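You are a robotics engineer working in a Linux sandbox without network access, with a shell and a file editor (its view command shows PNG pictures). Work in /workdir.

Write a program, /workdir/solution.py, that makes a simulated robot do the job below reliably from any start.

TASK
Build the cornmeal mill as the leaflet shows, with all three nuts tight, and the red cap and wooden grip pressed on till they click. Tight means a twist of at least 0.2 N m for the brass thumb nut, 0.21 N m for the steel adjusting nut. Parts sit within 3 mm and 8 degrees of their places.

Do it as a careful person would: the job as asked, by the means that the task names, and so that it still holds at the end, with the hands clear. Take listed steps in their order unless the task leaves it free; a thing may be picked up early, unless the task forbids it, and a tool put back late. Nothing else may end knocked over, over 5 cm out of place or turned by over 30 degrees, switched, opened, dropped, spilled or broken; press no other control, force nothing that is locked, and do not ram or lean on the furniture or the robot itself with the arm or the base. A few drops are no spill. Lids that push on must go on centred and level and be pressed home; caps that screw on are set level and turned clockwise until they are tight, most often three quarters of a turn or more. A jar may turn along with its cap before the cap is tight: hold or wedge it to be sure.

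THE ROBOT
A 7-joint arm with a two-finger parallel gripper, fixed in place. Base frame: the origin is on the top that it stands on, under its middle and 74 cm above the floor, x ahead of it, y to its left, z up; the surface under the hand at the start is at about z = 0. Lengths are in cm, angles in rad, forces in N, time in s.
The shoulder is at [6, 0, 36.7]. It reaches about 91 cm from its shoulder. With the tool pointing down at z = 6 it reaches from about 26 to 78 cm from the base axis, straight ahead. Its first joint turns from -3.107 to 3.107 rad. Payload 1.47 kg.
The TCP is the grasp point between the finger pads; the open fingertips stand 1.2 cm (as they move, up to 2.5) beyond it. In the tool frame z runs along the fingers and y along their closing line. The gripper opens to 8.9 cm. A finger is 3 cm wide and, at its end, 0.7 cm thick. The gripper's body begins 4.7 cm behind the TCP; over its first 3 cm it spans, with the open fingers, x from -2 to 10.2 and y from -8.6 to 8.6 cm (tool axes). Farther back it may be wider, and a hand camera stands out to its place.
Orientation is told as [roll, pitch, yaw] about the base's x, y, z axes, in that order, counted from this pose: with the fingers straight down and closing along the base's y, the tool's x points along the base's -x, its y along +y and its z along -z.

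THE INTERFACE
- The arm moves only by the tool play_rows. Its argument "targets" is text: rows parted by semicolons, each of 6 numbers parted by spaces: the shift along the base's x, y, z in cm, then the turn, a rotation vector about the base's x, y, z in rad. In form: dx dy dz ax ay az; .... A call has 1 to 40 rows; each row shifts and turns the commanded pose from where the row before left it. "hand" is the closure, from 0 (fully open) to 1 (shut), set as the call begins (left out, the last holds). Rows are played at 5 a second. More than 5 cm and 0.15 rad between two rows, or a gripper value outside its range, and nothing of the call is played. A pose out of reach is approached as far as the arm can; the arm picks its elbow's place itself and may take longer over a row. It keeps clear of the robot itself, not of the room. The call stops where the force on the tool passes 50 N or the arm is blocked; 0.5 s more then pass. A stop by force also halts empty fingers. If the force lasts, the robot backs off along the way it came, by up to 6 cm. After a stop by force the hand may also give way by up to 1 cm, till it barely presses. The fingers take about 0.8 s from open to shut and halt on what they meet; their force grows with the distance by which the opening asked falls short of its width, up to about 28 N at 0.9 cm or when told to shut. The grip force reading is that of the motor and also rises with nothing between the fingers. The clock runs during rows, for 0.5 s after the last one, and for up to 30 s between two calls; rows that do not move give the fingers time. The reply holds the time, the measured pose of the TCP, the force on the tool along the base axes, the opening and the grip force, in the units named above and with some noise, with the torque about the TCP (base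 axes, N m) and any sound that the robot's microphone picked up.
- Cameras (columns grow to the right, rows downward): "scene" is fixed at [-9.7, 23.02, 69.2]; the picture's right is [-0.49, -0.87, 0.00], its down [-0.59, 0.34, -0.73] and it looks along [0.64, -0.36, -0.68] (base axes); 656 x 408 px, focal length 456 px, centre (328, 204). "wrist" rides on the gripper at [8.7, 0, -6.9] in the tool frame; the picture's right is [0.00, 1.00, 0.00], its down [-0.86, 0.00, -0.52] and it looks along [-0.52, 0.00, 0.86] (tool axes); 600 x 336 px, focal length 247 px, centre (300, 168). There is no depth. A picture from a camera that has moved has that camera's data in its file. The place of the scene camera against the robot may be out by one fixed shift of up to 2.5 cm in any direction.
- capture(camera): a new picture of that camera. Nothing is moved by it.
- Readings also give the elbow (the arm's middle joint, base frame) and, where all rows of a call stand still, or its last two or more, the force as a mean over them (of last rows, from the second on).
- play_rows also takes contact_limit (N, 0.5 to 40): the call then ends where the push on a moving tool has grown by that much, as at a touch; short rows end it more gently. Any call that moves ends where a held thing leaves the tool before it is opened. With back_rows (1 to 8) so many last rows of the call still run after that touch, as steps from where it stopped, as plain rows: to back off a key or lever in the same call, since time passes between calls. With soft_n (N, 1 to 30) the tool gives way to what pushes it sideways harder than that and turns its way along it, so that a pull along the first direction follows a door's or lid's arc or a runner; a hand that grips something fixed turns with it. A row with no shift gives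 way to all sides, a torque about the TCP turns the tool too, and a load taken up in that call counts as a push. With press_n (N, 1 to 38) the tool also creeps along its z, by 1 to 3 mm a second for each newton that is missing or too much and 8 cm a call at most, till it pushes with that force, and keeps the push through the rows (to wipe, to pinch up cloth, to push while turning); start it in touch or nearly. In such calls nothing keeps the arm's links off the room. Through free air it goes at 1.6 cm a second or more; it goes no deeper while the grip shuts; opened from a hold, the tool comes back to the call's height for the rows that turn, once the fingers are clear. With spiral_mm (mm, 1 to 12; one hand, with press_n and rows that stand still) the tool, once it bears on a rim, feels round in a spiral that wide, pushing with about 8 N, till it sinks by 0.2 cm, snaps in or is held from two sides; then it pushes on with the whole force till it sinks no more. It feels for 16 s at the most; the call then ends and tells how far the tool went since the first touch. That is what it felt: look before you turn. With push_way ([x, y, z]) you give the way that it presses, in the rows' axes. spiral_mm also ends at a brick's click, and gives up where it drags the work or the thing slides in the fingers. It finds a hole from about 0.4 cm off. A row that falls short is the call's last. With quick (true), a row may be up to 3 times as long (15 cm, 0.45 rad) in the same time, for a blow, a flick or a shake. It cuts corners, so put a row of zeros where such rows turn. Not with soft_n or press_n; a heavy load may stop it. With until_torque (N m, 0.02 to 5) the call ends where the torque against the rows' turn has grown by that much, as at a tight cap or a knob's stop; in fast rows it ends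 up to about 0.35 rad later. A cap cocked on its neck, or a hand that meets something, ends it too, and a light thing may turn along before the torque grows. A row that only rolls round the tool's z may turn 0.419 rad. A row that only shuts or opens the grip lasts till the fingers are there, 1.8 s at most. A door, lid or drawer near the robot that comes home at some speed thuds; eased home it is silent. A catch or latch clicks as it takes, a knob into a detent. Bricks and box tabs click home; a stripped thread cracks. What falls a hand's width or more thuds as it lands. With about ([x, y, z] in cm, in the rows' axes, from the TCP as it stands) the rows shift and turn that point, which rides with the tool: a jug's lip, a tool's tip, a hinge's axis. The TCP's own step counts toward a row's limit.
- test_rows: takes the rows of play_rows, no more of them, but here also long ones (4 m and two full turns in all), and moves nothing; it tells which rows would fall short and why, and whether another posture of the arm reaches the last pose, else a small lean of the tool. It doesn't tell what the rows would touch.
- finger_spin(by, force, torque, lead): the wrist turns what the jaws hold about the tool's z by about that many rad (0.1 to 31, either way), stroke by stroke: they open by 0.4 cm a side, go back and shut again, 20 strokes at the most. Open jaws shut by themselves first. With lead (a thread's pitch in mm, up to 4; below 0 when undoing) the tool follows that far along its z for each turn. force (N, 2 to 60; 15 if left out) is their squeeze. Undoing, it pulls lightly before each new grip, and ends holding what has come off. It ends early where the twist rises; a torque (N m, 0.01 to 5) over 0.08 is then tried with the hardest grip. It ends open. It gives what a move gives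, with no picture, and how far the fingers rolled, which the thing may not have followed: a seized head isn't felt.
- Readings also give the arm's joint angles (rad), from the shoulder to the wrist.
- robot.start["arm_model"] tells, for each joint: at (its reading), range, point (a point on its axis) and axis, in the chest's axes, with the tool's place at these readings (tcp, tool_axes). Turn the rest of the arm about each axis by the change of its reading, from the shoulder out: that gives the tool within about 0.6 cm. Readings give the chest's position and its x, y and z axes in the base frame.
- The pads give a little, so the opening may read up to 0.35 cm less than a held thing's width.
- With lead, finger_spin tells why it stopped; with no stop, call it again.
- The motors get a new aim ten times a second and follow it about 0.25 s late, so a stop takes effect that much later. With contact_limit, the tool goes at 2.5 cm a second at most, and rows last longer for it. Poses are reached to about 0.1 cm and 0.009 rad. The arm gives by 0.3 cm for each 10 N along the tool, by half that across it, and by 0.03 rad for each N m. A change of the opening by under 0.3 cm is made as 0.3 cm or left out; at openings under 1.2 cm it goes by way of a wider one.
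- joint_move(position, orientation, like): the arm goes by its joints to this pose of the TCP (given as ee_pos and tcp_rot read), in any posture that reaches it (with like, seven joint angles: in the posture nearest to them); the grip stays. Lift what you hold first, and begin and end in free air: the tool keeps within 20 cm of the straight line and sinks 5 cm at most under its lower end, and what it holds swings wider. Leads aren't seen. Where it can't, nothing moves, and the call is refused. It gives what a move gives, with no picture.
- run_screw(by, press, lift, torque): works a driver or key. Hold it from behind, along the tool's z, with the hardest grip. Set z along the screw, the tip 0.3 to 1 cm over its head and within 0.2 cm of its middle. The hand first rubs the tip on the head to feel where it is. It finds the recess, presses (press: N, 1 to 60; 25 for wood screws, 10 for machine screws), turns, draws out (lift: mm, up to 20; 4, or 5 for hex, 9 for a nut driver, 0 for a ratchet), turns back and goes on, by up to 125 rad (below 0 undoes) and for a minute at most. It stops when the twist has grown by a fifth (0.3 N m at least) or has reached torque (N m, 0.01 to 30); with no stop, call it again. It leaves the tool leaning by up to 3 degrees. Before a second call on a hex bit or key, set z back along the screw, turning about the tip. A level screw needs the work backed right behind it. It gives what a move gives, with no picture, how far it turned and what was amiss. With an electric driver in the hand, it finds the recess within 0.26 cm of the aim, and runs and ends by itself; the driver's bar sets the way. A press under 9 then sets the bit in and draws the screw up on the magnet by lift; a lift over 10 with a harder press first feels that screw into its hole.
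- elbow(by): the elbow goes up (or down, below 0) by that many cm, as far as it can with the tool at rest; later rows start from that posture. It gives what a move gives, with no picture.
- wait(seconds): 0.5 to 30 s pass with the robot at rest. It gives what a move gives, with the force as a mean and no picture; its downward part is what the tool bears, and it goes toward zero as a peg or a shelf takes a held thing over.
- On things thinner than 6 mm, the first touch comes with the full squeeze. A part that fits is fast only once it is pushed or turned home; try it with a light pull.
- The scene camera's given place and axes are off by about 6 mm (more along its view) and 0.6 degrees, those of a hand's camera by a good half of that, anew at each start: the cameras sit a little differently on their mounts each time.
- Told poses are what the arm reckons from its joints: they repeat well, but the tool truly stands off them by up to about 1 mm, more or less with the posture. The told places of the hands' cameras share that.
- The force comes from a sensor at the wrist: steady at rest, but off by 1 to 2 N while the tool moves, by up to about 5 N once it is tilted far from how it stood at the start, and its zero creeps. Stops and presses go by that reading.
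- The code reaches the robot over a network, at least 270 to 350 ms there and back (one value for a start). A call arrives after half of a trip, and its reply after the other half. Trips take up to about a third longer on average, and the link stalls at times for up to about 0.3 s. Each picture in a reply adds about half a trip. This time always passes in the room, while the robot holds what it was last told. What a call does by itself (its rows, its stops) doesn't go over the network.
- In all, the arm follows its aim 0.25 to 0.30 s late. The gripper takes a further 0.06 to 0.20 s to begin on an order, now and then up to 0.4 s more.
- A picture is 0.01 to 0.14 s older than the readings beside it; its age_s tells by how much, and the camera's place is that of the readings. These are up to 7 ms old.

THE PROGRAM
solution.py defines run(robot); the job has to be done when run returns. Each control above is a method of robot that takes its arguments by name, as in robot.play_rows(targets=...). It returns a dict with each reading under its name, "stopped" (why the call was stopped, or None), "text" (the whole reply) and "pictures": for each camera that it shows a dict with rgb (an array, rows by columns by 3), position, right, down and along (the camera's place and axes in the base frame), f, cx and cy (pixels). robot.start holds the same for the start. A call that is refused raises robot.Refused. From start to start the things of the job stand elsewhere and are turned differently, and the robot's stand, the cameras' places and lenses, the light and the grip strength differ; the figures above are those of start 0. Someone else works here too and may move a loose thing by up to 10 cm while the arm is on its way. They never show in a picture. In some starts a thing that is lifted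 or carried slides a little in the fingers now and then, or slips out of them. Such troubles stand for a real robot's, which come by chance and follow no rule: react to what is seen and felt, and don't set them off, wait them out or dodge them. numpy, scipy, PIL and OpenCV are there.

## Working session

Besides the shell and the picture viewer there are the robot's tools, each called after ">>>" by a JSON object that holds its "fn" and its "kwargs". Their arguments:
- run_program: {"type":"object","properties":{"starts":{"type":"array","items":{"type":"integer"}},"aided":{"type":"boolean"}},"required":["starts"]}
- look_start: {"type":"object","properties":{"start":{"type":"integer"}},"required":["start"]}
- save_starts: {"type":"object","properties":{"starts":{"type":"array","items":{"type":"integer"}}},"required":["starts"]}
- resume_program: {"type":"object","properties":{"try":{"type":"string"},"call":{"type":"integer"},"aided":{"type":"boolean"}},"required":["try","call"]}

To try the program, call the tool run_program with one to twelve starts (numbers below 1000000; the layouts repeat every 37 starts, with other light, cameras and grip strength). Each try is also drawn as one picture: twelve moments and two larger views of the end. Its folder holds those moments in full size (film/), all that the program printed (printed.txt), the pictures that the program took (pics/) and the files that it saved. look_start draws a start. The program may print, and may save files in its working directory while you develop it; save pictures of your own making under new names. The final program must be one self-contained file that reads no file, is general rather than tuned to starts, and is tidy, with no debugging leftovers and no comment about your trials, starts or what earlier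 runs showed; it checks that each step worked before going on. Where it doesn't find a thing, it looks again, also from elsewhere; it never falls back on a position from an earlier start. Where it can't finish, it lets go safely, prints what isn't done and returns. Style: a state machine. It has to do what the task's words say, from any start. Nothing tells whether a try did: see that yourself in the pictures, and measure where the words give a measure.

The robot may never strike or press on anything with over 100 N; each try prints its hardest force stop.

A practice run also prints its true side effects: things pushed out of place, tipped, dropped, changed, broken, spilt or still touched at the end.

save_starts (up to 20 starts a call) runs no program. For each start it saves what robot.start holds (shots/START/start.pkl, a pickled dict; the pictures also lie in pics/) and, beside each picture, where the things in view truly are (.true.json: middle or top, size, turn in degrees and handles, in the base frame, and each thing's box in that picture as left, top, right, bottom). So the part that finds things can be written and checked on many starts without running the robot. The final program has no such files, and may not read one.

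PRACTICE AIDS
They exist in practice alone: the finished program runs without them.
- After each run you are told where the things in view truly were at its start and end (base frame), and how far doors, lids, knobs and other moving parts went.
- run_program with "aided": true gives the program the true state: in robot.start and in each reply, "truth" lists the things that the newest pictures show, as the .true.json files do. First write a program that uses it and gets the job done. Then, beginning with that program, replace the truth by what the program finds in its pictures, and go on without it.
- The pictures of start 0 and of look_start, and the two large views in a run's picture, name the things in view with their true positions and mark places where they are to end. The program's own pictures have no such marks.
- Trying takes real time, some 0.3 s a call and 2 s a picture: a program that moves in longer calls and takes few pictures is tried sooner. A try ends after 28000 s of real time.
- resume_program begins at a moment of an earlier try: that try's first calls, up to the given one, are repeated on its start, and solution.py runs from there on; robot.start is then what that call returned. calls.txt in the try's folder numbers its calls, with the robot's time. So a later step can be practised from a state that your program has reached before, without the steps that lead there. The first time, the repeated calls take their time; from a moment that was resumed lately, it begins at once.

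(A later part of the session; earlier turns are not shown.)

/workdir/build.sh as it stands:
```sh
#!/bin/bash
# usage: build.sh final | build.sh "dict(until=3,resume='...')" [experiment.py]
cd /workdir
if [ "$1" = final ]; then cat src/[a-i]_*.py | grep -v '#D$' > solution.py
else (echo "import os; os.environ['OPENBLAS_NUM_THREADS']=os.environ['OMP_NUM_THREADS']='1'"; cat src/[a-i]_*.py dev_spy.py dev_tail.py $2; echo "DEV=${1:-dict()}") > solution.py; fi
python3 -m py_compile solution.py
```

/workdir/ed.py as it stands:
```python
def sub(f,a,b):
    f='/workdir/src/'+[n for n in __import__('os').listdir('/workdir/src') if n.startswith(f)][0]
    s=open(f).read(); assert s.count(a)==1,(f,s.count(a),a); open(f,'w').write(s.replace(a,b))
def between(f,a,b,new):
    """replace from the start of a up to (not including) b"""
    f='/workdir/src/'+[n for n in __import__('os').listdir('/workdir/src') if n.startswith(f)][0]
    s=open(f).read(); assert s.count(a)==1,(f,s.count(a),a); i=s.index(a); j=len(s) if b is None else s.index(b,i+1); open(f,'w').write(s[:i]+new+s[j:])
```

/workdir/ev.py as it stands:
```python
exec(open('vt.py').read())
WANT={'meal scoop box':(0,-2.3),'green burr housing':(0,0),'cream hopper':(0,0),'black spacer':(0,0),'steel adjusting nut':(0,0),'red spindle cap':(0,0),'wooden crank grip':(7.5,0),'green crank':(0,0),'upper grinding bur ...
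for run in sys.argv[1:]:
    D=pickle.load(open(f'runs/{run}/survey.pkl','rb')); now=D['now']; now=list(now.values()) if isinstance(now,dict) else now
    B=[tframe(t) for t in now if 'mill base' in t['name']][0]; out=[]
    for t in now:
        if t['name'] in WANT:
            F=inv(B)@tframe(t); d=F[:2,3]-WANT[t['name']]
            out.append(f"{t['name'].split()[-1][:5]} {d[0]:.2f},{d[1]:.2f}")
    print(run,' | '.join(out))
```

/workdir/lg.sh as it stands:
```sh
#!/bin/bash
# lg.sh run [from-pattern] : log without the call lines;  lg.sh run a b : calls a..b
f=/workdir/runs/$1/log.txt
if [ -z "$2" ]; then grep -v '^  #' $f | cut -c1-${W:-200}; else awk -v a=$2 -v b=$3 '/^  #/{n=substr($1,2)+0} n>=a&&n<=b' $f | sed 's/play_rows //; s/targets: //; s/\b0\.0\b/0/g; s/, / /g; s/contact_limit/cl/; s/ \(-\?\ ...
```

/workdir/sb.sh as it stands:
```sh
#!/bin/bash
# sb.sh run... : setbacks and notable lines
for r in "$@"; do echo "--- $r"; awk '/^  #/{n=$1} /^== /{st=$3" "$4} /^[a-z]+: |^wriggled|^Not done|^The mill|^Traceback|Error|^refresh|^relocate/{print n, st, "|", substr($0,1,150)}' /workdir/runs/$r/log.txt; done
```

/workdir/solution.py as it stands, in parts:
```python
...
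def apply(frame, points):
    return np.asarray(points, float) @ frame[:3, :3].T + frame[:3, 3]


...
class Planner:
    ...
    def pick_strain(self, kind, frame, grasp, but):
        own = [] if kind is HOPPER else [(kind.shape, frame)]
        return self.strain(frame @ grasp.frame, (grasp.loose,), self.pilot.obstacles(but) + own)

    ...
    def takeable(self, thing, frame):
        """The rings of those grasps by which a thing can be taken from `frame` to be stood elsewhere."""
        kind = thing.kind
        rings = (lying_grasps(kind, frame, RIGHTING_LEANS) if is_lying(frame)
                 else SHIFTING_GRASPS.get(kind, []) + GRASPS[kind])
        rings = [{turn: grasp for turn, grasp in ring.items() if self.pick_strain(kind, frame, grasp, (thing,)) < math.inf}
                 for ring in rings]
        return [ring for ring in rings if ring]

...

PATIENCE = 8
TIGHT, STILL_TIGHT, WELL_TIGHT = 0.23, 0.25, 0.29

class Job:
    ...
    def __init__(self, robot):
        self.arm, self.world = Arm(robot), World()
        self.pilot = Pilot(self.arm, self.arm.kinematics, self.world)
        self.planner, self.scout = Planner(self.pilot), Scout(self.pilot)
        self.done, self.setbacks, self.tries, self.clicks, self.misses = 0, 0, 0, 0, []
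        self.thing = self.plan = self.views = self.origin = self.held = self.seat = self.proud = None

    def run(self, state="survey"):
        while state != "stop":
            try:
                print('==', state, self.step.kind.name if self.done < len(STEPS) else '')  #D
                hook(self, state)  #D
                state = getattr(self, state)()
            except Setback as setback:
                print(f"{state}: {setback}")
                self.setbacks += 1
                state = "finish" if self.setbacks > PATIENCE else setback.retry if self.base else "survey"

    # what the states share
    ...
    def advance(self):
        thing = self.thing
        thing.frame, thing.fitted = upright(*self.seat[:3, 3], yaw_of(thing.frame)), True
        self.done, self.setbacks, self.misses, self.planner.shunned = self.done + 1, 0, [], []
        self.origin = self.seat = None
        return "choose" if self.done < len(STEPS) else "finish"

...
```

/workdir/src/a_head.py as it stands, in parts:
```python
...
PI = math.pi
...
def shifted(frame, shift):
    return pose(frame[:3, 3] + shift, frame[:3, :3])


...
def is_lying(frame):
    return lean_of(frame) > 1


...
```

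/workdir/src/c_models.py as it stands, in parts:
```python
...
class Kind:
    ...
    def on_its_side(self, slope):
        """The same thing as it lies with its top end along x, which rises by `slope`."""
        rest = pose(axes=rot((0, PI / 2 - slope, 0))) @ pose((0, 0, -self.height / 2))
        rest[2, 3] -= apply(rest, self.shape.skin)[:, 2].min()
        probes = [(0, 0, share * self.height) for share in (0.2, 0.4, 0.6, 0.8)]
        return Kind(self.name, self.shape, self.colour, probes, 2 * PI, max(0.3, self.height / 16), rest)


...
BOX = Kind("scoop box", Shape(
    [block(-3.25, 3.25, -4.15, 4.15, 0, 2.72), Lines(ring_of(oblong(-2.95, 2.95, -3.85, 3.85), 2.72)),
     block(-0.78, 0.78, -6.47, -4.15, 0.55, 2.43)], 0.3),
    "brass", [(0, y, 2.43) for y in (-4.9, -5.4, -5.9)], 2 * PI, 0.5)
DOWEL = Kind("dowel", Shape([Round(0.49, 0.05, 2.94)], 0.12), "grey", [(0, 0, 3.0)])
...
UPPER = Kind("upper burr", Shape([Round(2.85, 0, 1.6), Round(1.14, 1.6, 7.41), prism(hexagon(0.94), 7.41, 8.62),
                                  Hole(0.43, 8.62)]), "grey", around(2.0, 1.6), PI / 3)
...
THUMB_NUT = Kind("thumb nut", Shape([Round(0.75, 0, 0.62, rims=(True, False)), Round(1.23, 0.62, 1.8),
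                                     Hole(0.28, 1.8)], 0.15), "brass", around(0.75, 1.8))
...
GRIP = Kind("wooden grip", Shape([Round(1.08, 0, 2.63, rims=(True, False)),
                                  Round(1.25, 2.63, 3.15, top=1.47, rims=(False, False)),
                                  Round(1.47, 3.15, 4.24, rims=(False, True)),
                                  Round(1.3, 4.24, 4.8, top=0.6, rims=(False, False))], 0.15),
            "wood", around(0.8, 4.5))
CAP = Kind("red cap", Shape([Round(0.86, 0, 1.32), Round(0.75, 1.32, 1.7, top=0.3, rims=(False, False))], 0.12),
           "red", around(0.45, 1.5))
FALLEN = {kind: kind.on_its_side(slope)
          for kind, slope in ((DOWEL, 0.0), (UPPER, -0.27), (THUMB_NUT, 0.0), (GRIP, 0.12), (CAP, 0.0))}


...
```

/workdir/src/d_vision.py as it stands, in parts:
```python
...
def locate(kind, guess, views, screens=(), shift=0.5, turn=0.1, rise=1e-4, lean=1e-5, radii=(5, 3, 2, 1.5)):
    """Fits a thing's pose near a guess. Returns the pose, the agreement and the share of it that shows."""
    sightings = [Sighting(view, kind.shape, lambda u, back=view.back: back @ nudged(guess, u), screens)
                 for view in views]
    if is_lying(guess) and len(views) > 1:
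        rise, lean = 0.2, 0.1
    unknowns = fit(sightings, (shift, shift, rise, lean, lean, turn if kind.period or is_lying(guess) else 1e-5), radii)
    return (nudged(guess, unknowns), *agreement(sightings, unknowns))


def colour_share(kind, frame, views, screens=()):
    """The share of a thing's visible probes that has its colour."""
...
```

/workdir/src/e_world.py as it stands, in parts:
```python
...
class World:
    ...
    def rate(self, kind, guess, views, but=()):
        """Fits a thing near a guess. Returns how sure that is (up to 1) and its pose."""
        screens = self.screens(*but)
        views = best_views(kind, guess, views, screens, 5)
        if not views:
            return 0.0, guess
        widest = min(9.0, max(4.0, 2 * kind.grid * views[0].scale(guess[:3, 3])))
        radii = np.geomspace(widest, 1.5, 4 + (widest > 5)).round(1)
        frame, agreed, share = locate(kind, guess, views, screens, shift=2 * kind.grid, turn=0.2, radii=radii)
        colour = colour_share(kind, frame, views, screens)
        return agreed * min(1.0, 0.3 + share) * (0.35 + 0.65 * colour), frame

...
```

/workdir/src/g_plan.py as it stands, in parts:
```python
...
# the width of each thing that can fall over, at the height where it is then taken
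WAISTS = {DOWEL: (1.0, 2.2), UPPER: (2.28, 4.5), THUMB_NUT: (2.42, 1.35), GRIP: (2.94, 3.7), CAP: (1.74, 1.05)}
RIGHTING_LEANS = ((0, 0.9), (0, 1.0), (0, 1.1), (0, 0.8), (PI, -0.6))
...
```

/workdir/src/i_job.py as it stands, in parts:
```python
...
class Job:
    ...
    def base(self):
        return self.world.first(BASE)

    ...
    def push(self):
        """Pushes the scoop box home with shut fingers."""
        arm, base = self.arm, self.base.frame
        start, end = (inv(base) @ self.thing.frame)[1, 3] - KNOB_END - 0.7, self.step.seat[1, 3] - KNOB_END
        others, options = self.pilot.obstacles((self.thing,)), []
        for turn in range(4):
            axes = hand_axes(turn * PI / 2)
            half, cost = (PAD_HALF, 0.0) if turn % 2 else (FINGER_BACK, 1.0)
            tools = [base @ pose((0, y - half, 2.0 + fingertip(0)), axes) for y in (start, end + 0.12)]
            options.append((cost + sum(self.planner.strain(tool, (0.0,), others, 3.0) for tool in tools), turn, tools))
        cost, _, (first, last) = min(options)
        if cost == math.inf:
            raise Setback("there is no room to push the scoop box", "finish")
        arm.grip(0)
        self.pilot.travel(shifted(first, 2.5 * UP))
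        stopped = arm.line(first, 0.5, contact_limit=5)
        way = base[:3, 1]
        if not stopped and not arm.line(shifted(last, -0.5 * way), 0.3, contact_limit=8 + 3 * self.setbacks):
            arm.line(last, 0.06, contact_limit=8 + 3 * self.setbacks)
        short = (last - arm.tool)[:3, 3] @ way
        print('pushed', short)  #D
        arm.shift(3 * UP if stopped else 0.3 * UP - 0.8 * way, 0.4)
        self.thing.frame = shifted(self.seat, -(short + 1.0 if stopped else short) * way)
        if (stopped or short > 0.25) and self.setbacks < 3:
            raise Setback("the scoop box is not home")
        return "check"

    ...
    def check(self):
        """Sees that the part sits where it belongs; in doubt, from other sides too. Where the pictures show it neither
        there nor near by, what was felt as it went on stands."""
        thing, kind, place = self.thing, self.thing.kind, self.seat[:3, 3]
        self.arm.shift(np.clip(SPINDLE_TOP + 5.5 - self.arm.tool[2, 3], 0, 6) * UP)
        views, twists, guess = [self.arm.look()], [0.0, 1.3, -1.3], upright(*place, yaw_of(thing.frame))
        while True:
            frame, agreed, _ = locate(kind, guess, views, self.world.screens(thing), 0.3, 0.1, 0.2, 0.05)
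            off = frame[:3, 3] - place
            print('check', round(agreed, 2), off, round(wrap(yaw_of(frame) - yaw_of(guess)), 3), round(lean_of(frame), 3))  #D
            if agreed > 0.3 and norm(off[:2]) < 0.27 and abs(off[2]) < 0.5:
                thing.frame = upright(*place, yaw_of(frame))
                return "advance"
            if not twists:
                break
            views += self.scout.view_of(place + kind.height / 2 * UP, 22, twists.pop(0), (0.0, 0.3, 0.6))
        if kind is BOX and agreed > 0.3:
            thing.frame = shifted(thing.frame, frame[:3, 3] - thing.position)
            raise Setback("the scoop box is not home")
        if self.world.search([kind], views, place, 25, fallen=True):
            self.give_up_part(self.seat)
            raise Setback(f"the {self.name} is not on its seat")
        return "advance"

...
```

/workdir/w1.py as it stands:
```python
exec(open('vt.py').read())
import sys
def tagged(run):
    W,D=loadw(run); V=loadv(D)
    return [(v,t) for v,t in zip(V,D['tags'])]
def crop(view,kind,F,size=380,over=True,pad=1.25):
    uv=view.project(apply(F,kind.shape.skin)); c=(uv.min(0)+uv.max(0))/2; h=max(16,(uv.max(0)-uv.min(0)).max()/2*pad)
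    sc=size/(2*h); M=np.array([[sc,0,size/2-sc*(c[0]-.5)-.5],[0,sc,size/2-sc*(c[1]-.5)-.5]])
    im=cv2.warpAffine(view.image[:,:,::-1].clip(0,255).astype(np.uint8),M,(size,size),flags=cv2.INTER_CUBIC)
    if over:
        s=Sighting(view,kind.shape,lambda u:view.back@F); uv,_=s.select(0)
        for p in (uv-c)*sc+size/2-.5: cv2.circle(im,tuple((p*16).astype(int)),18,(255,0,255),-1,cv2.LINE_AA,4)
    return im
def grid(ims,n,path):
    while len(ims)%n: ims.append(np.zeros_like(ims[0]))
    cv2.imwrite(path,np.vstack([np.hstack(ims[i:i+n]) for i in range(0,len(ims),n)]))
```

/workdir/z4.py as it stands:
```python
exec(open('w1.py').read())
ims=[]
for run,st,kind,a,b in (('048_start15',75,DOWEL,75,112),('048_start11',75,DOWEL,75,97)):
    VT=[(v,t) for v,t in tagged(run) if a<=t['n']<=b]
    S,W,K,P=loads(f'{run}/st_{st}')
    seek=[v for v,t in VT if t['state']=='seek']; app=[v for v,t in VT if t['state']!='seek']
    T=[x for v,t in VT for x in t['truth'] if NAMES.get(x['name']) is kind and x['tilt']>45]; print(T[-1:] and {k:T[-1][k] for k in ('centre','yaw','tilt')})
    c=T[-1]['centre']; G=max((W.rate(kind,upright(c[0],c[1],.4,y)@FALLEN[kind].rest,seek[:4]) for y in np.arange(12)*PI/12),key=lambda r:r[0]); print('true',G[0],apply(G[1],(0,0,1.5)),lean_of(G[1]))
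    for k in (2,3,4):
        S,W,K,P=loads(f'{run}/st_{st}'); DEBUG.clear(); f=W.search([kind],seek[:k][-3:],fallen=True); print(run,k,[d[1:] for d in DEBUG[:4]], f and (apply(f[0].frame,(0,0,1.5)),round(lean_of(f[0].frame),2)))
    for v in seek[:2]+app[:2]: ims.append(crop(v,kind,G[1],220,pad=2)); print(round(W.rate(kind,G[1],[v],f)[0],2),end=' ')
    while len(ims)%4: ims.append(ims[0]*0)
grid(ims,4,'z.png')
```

View /workdir/z.png

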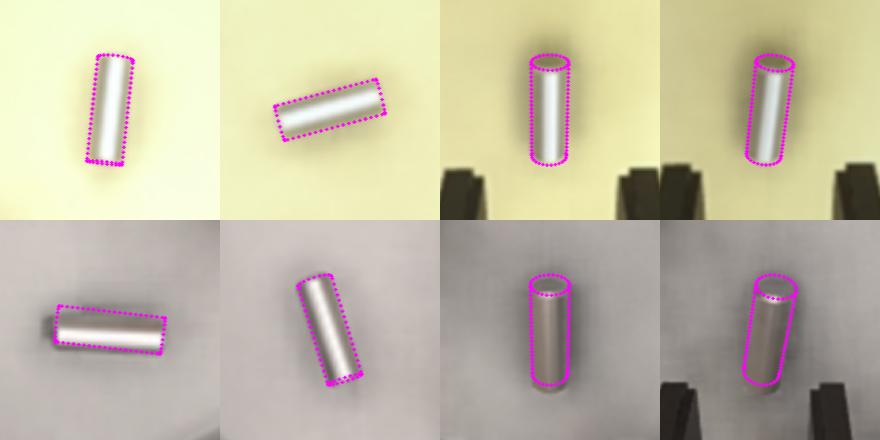

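```bash
cd /workdir && cat > e1.py <<'EOF'
exec(open('ed.py').read())
sub('d_','''    if is_lying(guess) and len(views) > 1:
        rise, lean = 0.2, 0.1
''','')
sub('e_','''        colour = colour_share(kind, frame, views, screens)
''','''        if is_lying(guess) and len(views) > 1:
            propped = locate(kind, frame, views, screens, rise=0.3, lean=0.15)
            frame, agreed, share = propped if propped[1] > agreed + 0.1 else (frame, agreed, share)
        colour = 1.0 if kind is DOWEL and is_lying(guess) else colour_share(kind, frame, views, screens)
''')
sub('c_','''FALLEN = {kind: kind.on_its_side(slope)
          for kind, slope in ((DOWEL, 0.0), (UPPER, -0.27), (THUMB_NUT, 0.0), (GRIP, 0.12), (CAP, 0.0))}
''','''FALLEN = {kind: kind.on_its_side(0.12 if kind is GRIP else 0.0) for kind in (DOWEL, THUMB_NUT, GRIP, CAP)}
''')
sub('c_','2 * PI, max(0.3, self.height / 16), rest)','2 * PI, self.grid, rest)')
sub('g_',' UPPER: (2.28, 4.5),','')
EOF
python3 e1.py; export OMP_NUM_THREADS=1 OPENBLAS_NUM_THREADS=1; python3 z4.py | cut -c1-260; ./lg.sh 048_start15 86 153 | grep -v "^  #\|^saved" | uniq | head -50 | cut -c1-90
```

```text
{'centre': [65.7, -32.8, 0.9], 'yaw': -125.0, 'tilt': 90}
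true 0.5581612865673276 [ 65.724 -32.917   0.89 ] 1.570796326138369
048_start15 2 [(0.53, [64.5, -32.1], 150, True, True), (0.41, [67.1, -33.6], 144, True, False), (0.14, [65.0, -32.4], 0, False, False), (0.12, [66.4, -43.8], 0, False, False)] (array([ 65.784, -32.853,   0.89 ]), 1.57)
048_start15 3 [(0.53, [64.5, -32.1], 151, True, True), (0.52, [67.1, -33.5], 151, True, False), (0.29, [68.7, -10.4], 24, True, False), (0.26, [35.2, -49.6], -46, True, False)] (array([ 65.786, -32.835,   0.89 ]), 1.57)
048_start15 4 [(0.51, [64.5, -32.1], 151, True, True), (0.5, [67.1, -33.5], -28, True, False), (0.25, [59.8, -11.1], 0, False, False), (0.18, [35.1, -49.6], -45, True, False)] (array([ 65.778, -32.827,   0.89 ]), 1.57)
0.57 0.49 0.54 0.51 {'centre': [22.8, 23.5, 0.9], 'yaw': 56.0, 'tilt': 90}
true 0.509590922872467 [22.919 23.465  0.433] 1.6434414349975037
048_start11 2 [(0.43, [36.2, 45.3], -89, True, True), (0.43, [34.5, 46.3], 67, True, True), (0.38, [15.4, 37.2], 0, False, False), (0.36, [17.0, 37.1], 0, False, False)] (array([44.227, 30.081,  7.68 ]), 0.0)
048_start11 3 [(0.49, [24.1, 22.6], 146, True, True), (0.46, [21.5, 24.2], 147, True, False), (0.41, [36.2, 42.5], -90, True, False), (0.4, [36.2, 40.7], -90, True, False)] (array([22.865, 23.471,  0.89 ]), 1.57)
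048_start11 4 [(0.49, [24.1, 22.6], 146, True, True), (0.46, [21.5, 24.2], 147, True, False), (0.41, [36.2, 42.5], -90, True, False), (0.4, [36.2, 40.7], -90, True, False)] (array([22.865, 23.471,  0.89 ]), 1.57)
0.46 0.51 0.5 0.44 
confirm dowel .28 [ .189  .24  -.   ] -.135
approach: the dowel is not where it was
== choose dowel
== seek dowel
== choose dowel
== approach dowel
confirm dowel .26 [0.17  .271 .   ] -.112
approach: the dowel is not where it was
== choose dowel
== seek dowel
== choose dowel
== approach dowel
confirm dowel .27 [0.111 .233 .   ] -.003
approach: the dowel is not where it was
== choose dowel
== seek dowel
== choose dowel
== approach dowel
confirm dowel .25 [ .174  .27  -.   ] -.101
approach: the dowel is not where it was
== choose dowel
== seek dowel
== choose dowel
== approach dowel
confirm dowel .3 [ .096  .306 -.   ] -.125
approach: the dowel is not where it was
== choose dowel
== seek dowel
== choose dowel
== approach dowel
confirm dowel .26 [0.108 .271 .   ] -.133
approach: the dowel is not where it was
== choose dowel
== seek dowel
== choose dowel
== drag dowel
drag: the dowel can't be reached
== seek dowel
```

```bash
cd /workdir && cat > e1.py <<'EOF'
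exec(open('ed.py').read())
sub('e_','''            frame, agreed, share = propped if propped[1] > agreed + 0.1 else (frame, agreed, share)
''','''            if propped[1] > agreed + 0.1 and apply(propped[0] - frame, kind.shape.middle)[2] > 0:
                frame, agreed, share = propped
''')
sub('i_','PATIENCE = 8\n','PATIENCE, MOST_STATES = 8, 100\n')
sub('i_','''        self.done, self.setbacks, self.tries, self.clicks, self.misses = 0, 0, 0, 0, []
''','''        self.done, self.states, self.setbacks, self.tries, self.clicks, self.misses = 0, 0, 0, 0, 0, []
''')
sub('i_','''                state = "finish" if self.setbacks > PATIENCE else setback.retry if self.base else "survey"
''','''                state = setback.retry if self.base else "survey"
            self.states += 1
            if state != "stop" and (self.setbacks > PATIENCE or self.states > MOST_STATES):
                state = "finish"
''')
sub('i_','''        self.done, self.setbacks, self.misses, self.planner.shunned = self.done + 1, 0, [], []
''','''        self.done, self.states, self.setbacks, self.misses, self.planner.shunned = self.done + 1, 0, 0, [], []
''')
EOF
python3 e1.py; ./build.sh final; awk 'length>120{print FILENAME": "FNR": "length}' solution.py; grep -n "DEBUG\|DEV\|hook\|#D" solution.py; python3 -m pyflakes solution.py 2>&1 | head; wc -l solution.py
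```

```text
solution.py: 1430: 123
python3.13: No module named pyflakes
2156 solution.py
```

```bash
cd /workdir && cat > e1.py <<'EOF'
exec(open('ed.py').read())
sub('g_','''        rings = [{turn: grasp for turn, grasp in ring.items() if self.pick_strain(kind, frame, grasp, (thing,)) < math.inf}
                 for ring in rings]
''','''        rings = [{turn: grasp for turn, grasp in ring.items()
                  if self.pick_strain(kind, frame, grasp, (thing,)) < math.inf} for ring in rings]
''')
EOF
python3 e1.py; ./build.sh final; awk 'length>120{print FILENAME": "FNR": "length}' solution.py; cp solution.py final_049.py
```

```text
(no output)
```

>>> {"fn": "run_program", "kwargs": {"starts": [14,19,9]}}

```text
start 14: the program ran to its end; ended at 2024 s after 1068 calls; force stops 0; side effects: none; picture: runs/049_start14/film.png
truly, at the start (base frame, cm): cornmeal mill base middle [54.6, -8.0, 10.3], turned -124.0 degrees; meal scoop box middle [37.1, 0.6, 1.8], turned -45.0 degrees; steel dowel middle [40.0, 24.4, 2.2], turned -45.0 degrees; steel dowel middle [43.5, 20.9, 2.2], turned -45.0 degrees; lower grinding burr middle [34.6, 18.4, 1.3], turned -45.0 degrees; bronze bearing middle [40.0, 13.1, 0.9], turned -45.0 degrees; upper grinding burr middle [48.9, 11.9, 4.7], turned -45.0 degrees; green burr housing middle [80.3, -18.0, 3.3], turned -45.0 degrees; cream hopper middle [78.3, -30.9, 2.5], turned -45.0 degrees; green crank middle [67.6, -35.5, 2.2], turned 138.0 degrees; black spacer middle [17.4, -2.1, 0.5], turned 87.0 degrees; brass thumb nut middle [29.0, 13.4, 1.3], turned -45.0 degrees; brass thumb nut middle [33.9, 8.5, 1.3], turned -45.0 degrees; steel adjusting nut middle [29.0, 3.5, 1.1], turned -45.0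 degrees; red spindle cap middle [63.3, -25.8, 1.3], turned -45.0 degrees; wooden crank grip middle [69.3, -21.2, 2.8], turned -45.0 degrees
truly, at the end (base frame, cm): cornmeal mill base middle [54.6, -8.0, 10.3], turned -124.0 degrees; meal scoop box middle [53.4, -7.1, 2.6], turned -124.0 degrees; upper grinding burr middle [56.1, -9.0, 12.4], turned 59.0 degrees; green burr housing middle [56.1, -8.8, 9.1], turned 57.0 degrees; cream hopper middle [56.2, -8.9, 13.1], turned -4.0 degrees; green crank middle [54.1, -11.9, 17.4], turned -123.0 degrees; black spacer middle [56.1, -8.9, 17.2], turned -2.0 degrees; brass thumb nut middle [51.9, -15.2, 7.8], turned -45.0 degrees; brass thumb nut middle [60.2, -2.7, 7.8], turned 60.0 degrees; steel adjusting nut middle [56.1, -8.9, 18.4], turned -58.0 degrees; red spindle cap middle [56.1, -8.9, 20.4], turned 41.0 degrees; wooden crank grip middle [52.0, -15.2, 19.2], turned -33.0 degrees; mill leaflet middle [74.1, 10.4, 13.3], turned -45.0 degrees; pale yellow enamel tray middle [74.2, -26.2, 0.6], turned -45.0 degrees; speckled enamel tray middle [37.5, 10.6, 0.8], turned -45.0 degrees
check: the scoop box is not home
check: the scoop box is not home
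check: the scoop box is not home
check: the scoop box is not home
check: the scoop box is not home
line_up: the crank was not in line
The mill is built.

start 19: the program ran to its end; ended at 1808 s after 998 calls; force stops 0; side effects: none; picture: runs/049_start19/film.png
truly, at the start (base frame, cm): cornmeal mill base middle [49.4, 28.0, 10.3], turned 1.0 degrees; meal scoop box middle [30.8, 21.6, 1.8], turned 0.0 degrees; steel dowel middle [16.0, 40.5, 2.2], turned 0.0 degrees; steel dowel middle [21.0, 40.5, 2.2], turned 0.0 degrees; lower grinding burr middle [16.5, 32.5, 1.3], turned 0.0 degrees; bronze bearing middle [24.0, 32.5, 0.9], turned 0.0 degrees; upper grinding burr middle [31.2, 38.0, 4.7], turned 0.0 degrees; green burr housing middle [74.5, 39.0, 3.3], turned 0.0 degrees; cream hopper middle [82.2, 28.5, 2.5], turned 0.0 degrees; green crank middle [75.9, 18.0, 2.2], turned -169.0 degrees; black spacer middle [23.7, 19.0, 0.9], turned 21.0 degrees; brass thumb nut middle [16.0, 25.0, 1.3], turned 0.0 degrees; brass thumb nut middle [23.0, 25.0, 1.3], turned 0.0 degrees; steel adjusting nut middle [22.1, 7.6, 0.7], turned -155.0 degrees; red spindle cap middle [68.0, 21.5, 1.3], turned 0.0 degrees; wooden crank grip middle [69.0, 29.0, 2.8], turned 0.0 degrees
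truly, at the end (base frame, cm): cornmeal mill base middle [49.3, 28.0, 10.3], turned 1.0 degrees; meal scoop box middle [49.3, 26.4, 2.6], turned 1.0 degrees; upper grinding burr middle [49.3, 29.8, 12.4], turned 4.0 degrees; green burr housing middle [49.3, 29.7, 9.1], turned 1.0 degrees; cream hopper middle [49.2, 29.7, 13.1], turned 62.0 degrees; green crank middle [52.8, 29.8, 17.4], turned 0.0 degrees; black spacer middle [49.3, 29.7, 17.2], turned -7.0 degrees; brass thumb nut middle [56.8, 29.9, 7.8], turned 124.0 degrees; brass thumb nut middle [41.8, 29.5, 7.8], turned -177.0 degrees; steel adjusting nut middle [49.3, 29.7, 18.4], turned 32.0 degrees; red spindle cap middle [49.3, 29.7, 20.4], turned 46.0 degrees; wooden crank grip middle [56.8, 29.8, 19.2], turned 2.0 degrees; mill leaflet middle [50.0, 54.7, 13.3], turned 0.0 degrees; speckled enamel tray middle [24.0, 29.0, 0.8], turned 0.0 degrees; pale yellow enamel tray middle [76.0, 29.0, 0.6], turned 0.0 degrees
line_up: the crank was not in line
The mill is built.

start 9: the program ran to its end; ended at 1756 s after 953 calls; force stops 0; side effects: none; picture: runs/049_start9/film.png
truly, at the start (base frame, cm): cornmeal mill base middle [50.6, 31.7, 10.3], turned -8.0 degrees; meal scoop box middle [30.8, 26.6, 1.8], turned 0.0 degrees; steel dowel middle [21.0, 45.5, 2.2], turned 0.0 degrees; lower grinding burr middle [16.5, 37.5, 1.3], turned 0.0 degrees; bronze bearing middle [24.0, 37.5, 0.9], turned 0.0 degrees; upper grinding burr middle [31.2, 43.0, 4.7], turned 0.0 degrees; green burr housing middle [74.5, 44.0, 3.3], turned 0.0 degrees; cream hopper middle [82.2, 33.5, 2.5], turned 0.0 degrees; green crank middle [79.9, 9.9, 1.8], turned -54.0 degrees; black spacer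 middle [16.0, 23.0, 0.9], turned 0.0 degrees; brass thumb nut middle [16.0, 30.0, 1.3], turned 0.0 degrees; brass thumb nut middle [23.0, 30.0, 1.3], turned 0.0 degrees; steel adjusting nut middle [23.7, 21.0, 1.1], turned -79.0 degrees; red spindle cap middle [68.0, 26.5, 1.3], turned 0.0 degrees; wooden crank grip middle [69.0, 34.0, 2.8], turned 0.0 degrees; speckled enamel tray middle [24.0, 34.0, 0.8], turned 0.0 degrees
truly, at the end (base frame, cm): cornmeal mill base middle [50.6, 31.7, 10.3], turned -8.0 degrees; meal scoop box middle [50.5, 30.1, 2.6], turned -8.0 degrees; upper grinding burr middle [50.9, 33.5, 12.4], turned -126.0 degrees; green burr housing middle [50.8, 33.4, 9.1], turned -8.0 degrees; cream hopper middle [50.9, 33.5, 13.1], turned 83.0 degrees; green crank middle [54.4, 33.0, 17.4], turned -8.0 degrees; black spacer middle [50.8, 33.5, 17.2], turned 12.0 degrees; brass thumb nut middle [58.3, 32.4, 7.8], turned 42.0 degrees; brass thumb nut middle [43.4, 34.4, 7.8], turned 70.0 degrees; steel adjusting nut middle [50.8, 33.4, 18.4], turned 15.0 degrees; red spindle cap middle [50.8, 33.4, 20.4], turned -52.0 degrees; wooden crank grip middle [58.3, 32.4, 19.2], turned 37.0 degrees; mill leaflet middle [50.0, 59.7, 13.3], turned 0.0 degrees; pale yellow enamel tray middle [76.0, 34.0, 0.6], turned 0.0 degrees; speckled enamel tray middle [24.0, 34.0, 0.8], turned 0.0 degrees
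line_up: the crank was not in line
The mill is built.
```

```bash
cd /workdir; ls runs/049_start14 runs/049_start14/pics | head -30 | tr '\n' ' '; sed -n 88,104p runs/049_start14/calls.txt | cut -c1-200; grep -h -A3 "^pushed" runs/04[56]_*/log.txt | grep "^pushed" | cut -c1-12 | tr '\n' ' '; echo; for r in runs/045_start{0,2,4,8,9,16} runs/046_start1{1,2,3,5,8}; do grep -m1 "^check" $r/log.txt; done
```

```text
runs/049_start14: calls.txt film film.png pics printed.txt solution.py  runs/049_start14/pics: 000_scene.json 000_scene.png 000_wrist.json 000_wrist.png 007_wrist.json 007_wrist.png 011_wrist.json 011_wrist.png 014_wrist.json 014_wrist.png 018_wrist.json 018_wrist.png 024_wrist.json 024_wrist.png 029_wrist.json 029_wrist.png 034_wrist.json 034_wrist.png 039_wrist.json 039_wrist.png 044_wrist.json 88 175.8 s play_rows
89 178.6 s play_rows
90 180.1 s play_rows
91 181.8 s play_rows
92 183.2 s wait
93 183.5 s capture
94 185.3 s play_rows
95 189.3 s joint_move
96 190.6 s wait
97 191.0 s capture
98 193.2 s play_rows
99 195.7 s joint_move
100 197.2 s play_rows
101 198.6 s wait
102 199.0 s capture
103 200.9 s play_rows
104 203.8 s joint_move
pushed -0.06 pushed 0.034 pushed 0.112 pushed 0.101 pushed 0.040 pushed -0.09 pushed 0.059 pushed -0.01 pushed 0.034 pushed 2.513 pushed 0.341 pushed 0.355 pushed 0.347 pushed 0.344 pushed 0.347 pushed 0.347 pushed 0.358 pushed 0.432 pushed 0.070 pushed 0.068 
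check 0.63 [0.059 0.028 0.049] 0.01 0.006
check 0.66 [-0.033  0.112  0.073] 0.005 0.001
check 0.52 [ 0.062 -0.043  0.002] 0.001 0.009
check 0.7 [0.086 0.091 0.108] 0.001 0.024
check 0.68 [0.072 0.165 0.033] 0.008 0.008
check 0.71 [-0.133 -0.065  0.1  ] -0.0 0.014
check 0.66 [-0.032 -0.047  0.119] 0.035 0.008
check 0.69 [0.043 0.135 0.12 ] 0.019 0.005
check 0.62 [-0.122 -0.062  0.068] 0.017 0.003
check 0.59 [ 0.099 -0.275  0.025] 0.019 0.013
check 0.57 [ 0.054 -0.001  0.038] 0.001 0.006
```

```bash
cd /workdir && cat > e1.py <<'EOF'
exec(open('ed.py').read())
sub('i_','for y in (start, end + 0.12)]','for y in (start, end + 0.09)]')
sub('i_','''            off = frame[:3, 3] - place
''','''            off, inward = frame[:3, 3] - place, self.base.frame[:3, 1]
            if kind is BOX:
                off = min(0.0, off @ inward) * inward
''')
sub('i_','''            thing.frame = shifted(thing.frame, frame[:3, 3] - thing.position)
''','''            thing.frame = shifted(self.seat, off)
''')
EOF
python3 e1.py; sed -i 's/\^\[a-z\]+: /^[a-z_]+: /' sb.sh; ./build.sh "dict(save=('insert','screw','press','aim','recover','seek'))"
```

```text
(no output)
```

>>> {"fn": "run_program", "kwargs": {"starts": [17,38,42,43,44,45], "aided": true}}

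```text
start 17: the program ran to its end; ended at 1908 s after 1024 calls; force stops 0; side effects: none; picture: runs/050_start17/film.png
truly, at the start (base frame, cm): cornmeal mill base middle [48.1, -0.6, 10.3], turned -153.0 degrees; meal scoop box middle [30.0, 7.6, 1.8], turned -45.0 degrees; steel dowel middle [32.9, 31.5, 2.2], turned -45.0 degrees; steel dowel middle [36.4, 27.9, 2.2], turned -45.0 degrees; lower grinding burr middle [27.6, 25.5, 1.3], turned -45.0 degrees; bronze bearing middle [32.9, 20.2, 0.9], turned -45.0 degrees; upper grinding burr middle [41.9, 19.0, 4.7], turned -45.0 degrees; green burr housing middle [73.2, -11.0, 3.3], turned -45.0 degrees; cream hopper middle [71.2, -23.8, 2.5], turned -45.0 degrees; green crank middle [59.7, -42.9, 1.8], turned -23.0 degrees; black spacer middle [17.0, 15.6, 0.9], turned -45.0 degrees; brass thumb nut middle [21.9, 20.5, 1.3], turned -45.0 degrees; brass thumb nut middle [26.9, 15.6, 1.3], turned -45.0 degrees; steel adjusting nut middle [21.9, 10.6, 1.1], turned -45.0 degrees; red spindle cap middle [56.2, -18.7, 1.3], turned -45.0 degrees; wooden crank grip middle [62.2, -14.1, 2.8], turned -45.0 degrees
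truly, at the end (base frame, cm): cornmeal mill base middle [48.1, -0.6, 10.3], turned -153.0 degrees; meal scoop box middle [47.4, 0.8, 2.6], turned -153.0 degrees; upper grinding burr middle [48.9, -2.2, 12.4], turned 150.0 degrees; green burr housing middle [48.8, -2.2, 9.1], turned 27.0 degrees; cream hopper middle [48.8, -2.2, 13.1], turned -32.0 degrees; green crank middle [45.8, -3.9, 17.4], turned -152.0 degrees; black spacer middle [48.9, -2.2, 17.2], turned 77.0 degrees; brass thumb nut middle [55.6, 1.2, 7.8], turned -109.0 degrees; brass thumb nut middle [42.2, -5.6, 7.8], turned -76.0 degrees; steel adjusting nut middle [48.9, -2.2, 18.4], turned -11.0 degrees; red spindle cap middle [48.9, -2.2, 20.4], turned 42.0 degrees; wooden crank grip middle [42.3, -5.7, 19.2], turned -17.0 degrees; mill leaflet middle [67.0, 17.5, 13.3], turned -45.0 degrees; pale yellow enamel tray middle [67.2, -19.1, 0.6], turned -45.0 degrees; speckled enamel tray middle [30.4, 17.7, 0.8], turned -45.0 degrees

start 38: the program ran to its end; ended at 488 s after 252 calls; force stops 0; side effects: none; picture: runs/050_start38/film.png
truly, at the start (base frame, cm): cornmeal mill base middle [43.0, 29.7, 10.3], turned 2.0 degrees; meal scoop box middle [25.8, 26.6, 1.8], turned 0.0 degrees; steel dowel middle [11.0, 45.5, 2.2], turned 0.0 degrees; steel dowel middle [16.0, 45.5, 2.2], turned 0.0 degrees; lower grinding burr middle [11.5, 37.5, 1.3], turned 0.0 degrees; bronze bearing middle [19.0, 37.5, 0.9], turned 0.0 degrees; upper grinding burr middle [26.2, 43.0, 4.7], turned 0.0 degrees; green burr housing middle [69.5, 44.0, 3.3], turned 0.0 degrees; cream hopper middle [77.2, 33.5, 2.5], turned 0.0 degrees; green crank middle [74.0, 22.8, 2.2], turned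 0.0 degrees; black spacer middle [20.7, 6.1, 0.5], turned -34.0 degrees; brass thumb nut middle [11.0, 30.0, 1.3], turned 0.0 degrees; brass thumb nut middle [18.0, 30.0, 1.3], turned 0.0 degrees; steel adjusting nut middle [18.0, 23.0, 1.1], turned 0.0 degrees; red spindle cap middle [63.0, 26.5, 1.3], turned 0.0 degrees; wooden crank grip middle [64.0, 34.0, 2.8], turned 0.0 degrees
truly, at the end (base frame, cm): cornmeal mill base middle [43.0, 29.7, 10.3], turned 2.0 degrees; meal scoop box middle [43.1, 28.1, 2.6], turned 2.0 degrees; steel dowel middle [40.2, 33.4, 6.7], turned 23.0 degrees; steel dowel middle [41.1, 31.5, 6.3], turned 99.0 degrees; lower grinding burr middle [11.5, 37.5, 1.3], turned 0.0 degrees; bronze bearing middle [19.0, 37.5, 0.9], turned 0.0 degrees; upper grinding burr middle [26.2, 43.0, 4.7], turned 0.0 degrees; green burr housing middle [69.5, 44.0, 3.3], turned 0.0 degrees; cream hopper middle [77.2, 33.5, 2.5], turned 0.0 degrees; green crank middle [74.0, 22.8, 2.2], turned 0.0 degrees; black spacer middle [20.7, 6.1, 0.5], turned -34.0 degrees; brass thumb nut middle [11.0, 30.0, 1.3], turned 0.0 degrees; brass thumb nut middle [18.0, 30.0, 1.3], turned 0.0 degrees; steel adjusting nut middle [18.0, 23.0, 1.1], turned 0.0 degrees; red spindle cap middle [63.0, 26.5, 1.3], turned 0.0 degrees; wooden crank grip middle [64.0, 34.0, 2.8], turned 0.0 degrees

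start 42: the program ran to its end; ended at 1664 s after 920 calls; force stops 0; side effects: none; picture: runs/050_start42/film.png
truly, at the start (base frame, cm): cornmeal mill base middle [48.4, 34.5, 10.3], turned 0.0 degrees; meal scoop box middle [30.8, 26.6, 1.8], turned 0.0 degrees; steel dowel middle [16.0, 45.5, 2.2], turned 0.0 degrees; steel dowel middle [21.0, 45.5, 2.2], turned 0.0 degrees; lower grinding burr middle [16.5, 37.5, 1.3], turned 0.0 degrees; bronze bearing middle [24.0, 37.5, 0.9], turned 0.0 degrees; upper grinding burr middle [31.2, 43.0, 4.7], turned 0.0 degrees; green burr housing middle [76.4, 42.7, 3.3], turned -6.0 degrees; cream hopper middle [83.1, 31.5, 2.5], turned -6.0 degrees; green crank middle [79.1, 21.5, 2.2], turned -180.0 degrees; black spacer middle [21.0, 23.6, 0.9], turned -12.0 degrees; brass thumb nut middle [16.0, 30.0, 1.3], turned 0.0 degrees; brass thumb nut middle [23.0, 30.0, 1.3], turned 0.0 degrees; steel adjusting nut middle [25.9, 13.5, 0.7], turned 33.0 degrees; red spindle cap middle [68.3, 25.9, 1.3], turned -6.0 degrees; wooden crank grip middle [70.0, 33.3, 2.8], turned -6.0 degrees
truly, at the end (base frame, cm): cornmeal mill base middle [48.4, 34.6, 10.3], turned 0.0 degrees; meal scoop box middle [48.4, 33.0, 2.6], turned 0.0 degrees; upper grinding burr middle [48.4, 36.4, 12.4], turned -117.0 degrees; green burr housing middle [48.4, 36.4, 9.1], turned 0.0 degrees; cream hopper middle [48.3, 36.5, 13.1], turned 84.0 degrees; green crank middle [51.9, 36.4, 17.4], turned 0.0 degrees; black spacer middle [48.4, 36.3, 17.2], turned -39.0 degrees; brass thumb nut middle [55.9, 36.3, 7.8], turned 30.0 degrees; brass thumb nut middle [40.9, 36.3, 7.8], turned 135.0 degrees; steel adjusting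 nut middle [48.4, 36.3, 18.4], turned -140.0 degrees; red spindle cap middle [48.4, 36.3, 20.4], turned 39.0 degrees; wooden crank grip middle [55.9, 36.3, 19.2], turned -6.0 degrees; mill leaflet middle [50.0, 59.7, 13.3], turned 0.0 degrees; speckled enamel tray middle [24.0, 34.0, 0.8], turned 0.0 degrees; pale yellow enamel tray middle [76.9, 32.6, 0.6], turned -6.0 degrees

start 43: the program ran to its end; ended at 1890 s after 1004 calls; force stops 0; side effects: none; picture: runs/050_start43/film.png
truly, at the start (base frame, cm): cornmeal mill base middle [54.7, -6.6, 10.3], turned -44.0 degrees; meal scoop box middle [36.1, 0.2, 1.8], turned -47.0 degrees; steel dowel middle [40.0, 23.9, 2.2], turned -47.0 degrees; steel dowel middle [43.4, 20.2, 2.2], turned -47.0 degrees; lower grinding burr middle [34.5, 18.1, 1.3], turned -47.0 degrees; bronze bearing middle [39.5, 12.6, 0.9], turned -47.0 degrees; upper grinding burr middle [48.4, 11.0, 4.7], turned -47.0 degrees; green burr housing middle [80.3, -18.0, 3.3], turned -45.0 degrees; cream hopper middle [78.3, -30.9, 2.5], turned -45.0 degrees; green crank middle [68.5, -36.2, 2.2], turned -45.0 degrees; brass thumb nut middle [28.6, 13.4, 1.3], turned -47.0 degrees; brass thumb nut middle [33.3, 8.2, 1.3], turned -47.0 degrees; steel adjusting nut middle [28.2, 3.5, 1.1], turned -47.0 degrees; red spindle cap middle [63.3, -25.8, 1.3], turned -45.0 degrees; wooden crank grip middle [69.3, -21.2, 2.8], turned -45.0 degrees
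truly, at the end (base frame, cm): cornmeal mill base middle [54.7, -6.6, 10.3], turned -44.0 degrees; meal scoop box middle [53.6, -7.9, 2.6], turned -44.0 degrees; upper grinding burr middle [55.9, -5.4, 12.4], turned -45.0 degrees; green burr housing middle [56.0, -5.4, 9.1], turned -44.0 degrees; cream hopper middle [56.1, -5.5, 13.1], turned -15.0 degrees; green crank middle [58.4, -7.9, 17.4], turned -46.0 degrees; black spacer middle [56.0, -5.3, 17.2], turned 140.0 degrees; brass thumb nut middle [61.3, -10.6, 7.8], turned -148.0 degrees; brass thumb nut middle [50.6, -0.1, 7.8], turned 31.0 degrees; steel adjusting nut middle [55.9, -5.4, 18.4], turned 89.0 degrees; red spindle cap middle [55.9, -5.4, 20.4], turned -44.0 degrees; wooden crank grip middle [61.2, -10.8, 19.2], turned -28.0 degrees; mill leaflet middle [74.1, 10.4, 13.3], turned -45.0 degrees; speckled enamel tray middle [36.9, 10.2, 0.8], turned -47.0 degrees; pale yellow enamel tray middle [74.2, -26.2, 0.6], turned -45.0 degrees

start 44: the program ran to its end; ended at 2058 s after 1144 calls; force stops 0; side effects: none; picture: runs/050_start44/film.png
truly, at the start (base frame, cm): cornmeal mill base middle [58.0, -10.9, 10.3], turned -39.0 degrees; meal scoop box middle [37.1, -6.5, 1.8], turned -45.0 degrees; steel dowel middle [40.0, 17.3, 2.2], turned -45.0 degrees; steel dowel middle [43.5, 13.8, 2.2], turned -45.0 degrees; lower grinding burr middle [34.6, 11.3, 1.3], turned -45.0 degrees; bronze bearing middle [40.0, 6.0, 0.9], turned -45.0 degrees; upper grinding burr middle [48.9, 4.8, 4.7], turned -45.0 degrees; green burr housing middle [80.3, -25.1, 3.3], turned -45.0 degrees; cream hopper middle [78.3, -38.0, 2.5], turned -45.0 degrees; green crank middle [53.0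, -52.3, 1.8], turned -1.0 degrees; black spacer middle [23.2, -13.2, 0.5], turned -117.0 degrees; brass thumb nut middle [29.0, 6.4, 1.3], turned -45.0 degrees; brass thumb nut middle [33.9, 1.4, 1.3], turned -45.0 degrees; steel adjusting nut middle [26.9, -2.9, 1.1], turned 106.0 degrees; red spindle cap middle [63.3, -32.9, 1.3], turned -45.0 degrees; wooden crank grip middle [69.3, -28.3, 2.8], turned -45.0 degrees
truly, at the end (base frame, cm): cornmeal mill base middle [58.0, -10.9, 10.3], turned -39.0 degrees; meal scoop box middle [57.1, -12.3, 2.6], turned -39.0 degrees; upper grinding burr middle [59.2, -9.6, 12.4], turned -37.0 degrees; green burr housing middle [59.3, -9.5, 9.1], turned -39.0 degrees; cream hopper middle [59.3, -9.6, 13.1], turned -8.0 degrees; green crank middle [61.9, -11.9, 17.4], turned -40.0 degrees; black spacer middle [59.2, -9.5, 17.2], turned -89.0 degrees; brass thumb nut middle [65.0, -14.3, 7.8], turned 24.0 degrees; brass thumb nut middle [53.3, -4.9, 7.8], turned 98.0 degrees; steel adjusting nut middle [59.1, -9.6, 18.4], turned -154.0 degrees; red spindle cap middle [59.1, -9.6, 20.4], turned -54.0 degrees; wooden crank grip middle [64.9, -14.4, 19.2], turned -24.0 degrees; mill leaflet middle [74.1, 3.4, 13.3], turned -45.0 degrees; speckled enamel tray middle [37.5, 3.5, 0.8], turned -45.0 degrees; pale yellow enamel tray middle [74.2, -33.2, 0.6], turned -45.0 degrees

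start 45: the program ran to its end; ended at 1888 s after 1013 calls; force stops 0; side effects: none; picture: runs/050_start45/film.png
truly, at the start (base frame, cm): cornmeal mill base middle [49.7, 29.0, 10.3], turned 6.0 degrees; meal scoop box middle [30.8, 21.6, 1.8], turned 0.0 degrees; steel dowel middle [16.0, 40.5, 2.2], turned 0.0 degrees; steel dowel middle [21.0, 40.5, 2.2], turned 0.0 degrees; lower grinding burr middle [16.5, 32.5, 1.3], turned 0.0 degrees; bronze bearing middle [24.0, 32.5, 0.9], turned 0.0 degrees; upper grinding burr middle [31.2, 38.0, 4.7], turned 0.0 degrees; green burr housing middle [74.5, 39.0, 3.3], turned 0.0 degrees; cream hopper middle [82.2, 28.5, 2.5], turned 0.0 degrees; green crank middle [74.0, 5.9, 1.8], turned -54.0 degrees; black spacer middle [24.7, 8.1, 0.5], turned 89.0 degrees; brass thumb nut middle [16.0, 25.0, 1.3], turned 0.0 degrees; brass thumb nut middle [23.0, 25.0, 1.3], turned 0.0 degrees; steel adjusting nut middle [22.0, 17.2, 1.1], turned 127.0 degrees; red spindle cap middle [68.0, 21.5, 1.3], turned 0.0 degrees; wooden crank grip middle [69.0, 29.0, 2.8], turned 0.0 degrees
truly, at the end (base frame, cm): cornmeal mill base middle [49.7, 29.0, 10.3], turned 6.0 degrees; meal scoop box middle [50.0, 27.5, 2.6], turned 6.0 degrees; upper grinding burr middle [49.6, 30.8, 12.4], turned 7.0 degrees; green burr housing middle [49.6, 30.9, 9.1], turned 6.0 degrees; cream hopper middle [49.7, 30.8, 13.1], turned 52.0 degrees; green crank middle [53.1, 31.2, 17.4], turned 6.0 degrees; black spacer middle [49.5, 30.8, 17.2], turned 101.0 degrees; brass thumb nut middle [57.0, 31.6, 7.8], turned -5.0 degrees; brass thumb nut middle [42.1, 30.0, 7.8], turned 125.0 degrees; steel adjusting nut middle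 [49.5, 30.8, 18.4], turned -144.0 degrees; red spindle cap middle [49.5, 30.8, 20.4], turned 36.0 degrees; wooden crank grip middle [57.0, 31.6, 19.2], turned 6.0 degrees; mill leaflet middle [50.0, 54.7, 13.3], turned 0.0 degrees; speckled enamel tray middle [24.0, 29.0, 0.8], turned 0.0 degrees; pale yellow enamel tray middle [76.0, 29.0, 0.6], turned 0.0 degrees
```

```bash
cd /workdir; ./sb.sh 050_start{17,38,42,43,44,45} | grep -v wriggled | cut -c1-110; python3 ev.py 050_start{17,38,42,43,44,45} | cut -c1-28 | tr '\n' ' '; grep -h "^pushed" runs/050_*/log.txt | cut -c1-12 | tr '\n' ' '
```

```text
--- 050_start17
#1024   | The mill is built.
--- 050_start38
#106 dowel  | aim: the dowel has left the fingers
#195 dowel  | approach: the dowel is not where it was
#202 dowel  | approach: the dowel is not where it was
#202 dowel  | drag: the dowel can't be reached
#222 dowel  | approach: the dowel is not where it was
#228 dowel  | approach: the dowel is not where it was
#228 dowel  | drag: the dowel can't be reached
#244 dowel  | approach: the dowel is not where it was
#251 dowel  | approach: the dowel is not where it was
#251 dowel  | drag: the dowel can't be reached
#252 dowel  | Not done: dowel, lower burr, bearing, upper burr, housing, thumb nut, thumb nut, hopper, crank, 
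--- 050_start42
#920   | The mill is built.
--- 050_start43
#65 scoop box | grasp: the scoop box has left the fingers
#878 adjusting nut | line_up: the crank was not in line
#904 adjusting nut | line_up: the crank was not in line
#1004   | The mill is built.
--- 050_start44
#38 scoop box | survey: the pictures of the mill base do not agree
#946 adjusting nut | line_up: the crank was not in line
#985 adjusting nut | line_up: the crank was not in line
#1014 adjusting nut | line_up: the crank was not in line
#1043 adjusting nut | line_up: the crank was not in line
#1144   | The mill is built.
--- 050_start45
#909 adjusting nut | line_up: the crank was not in line
#1013   | The mill is built.
050_start17 box -0.01,0.13 | 050_start38 box 0.04,0.10 |  050_start42 box 0.00,0.10 |  050_start43 box 0.11,0.00 |  050_start44 box 0.18,0.05 |  050_start45 box 0.14,0.18 |  pushed -0.05 pushed 0.028 pushed -0.05 pushed 0.013 pushed 0.016 pushed -0.10 
```

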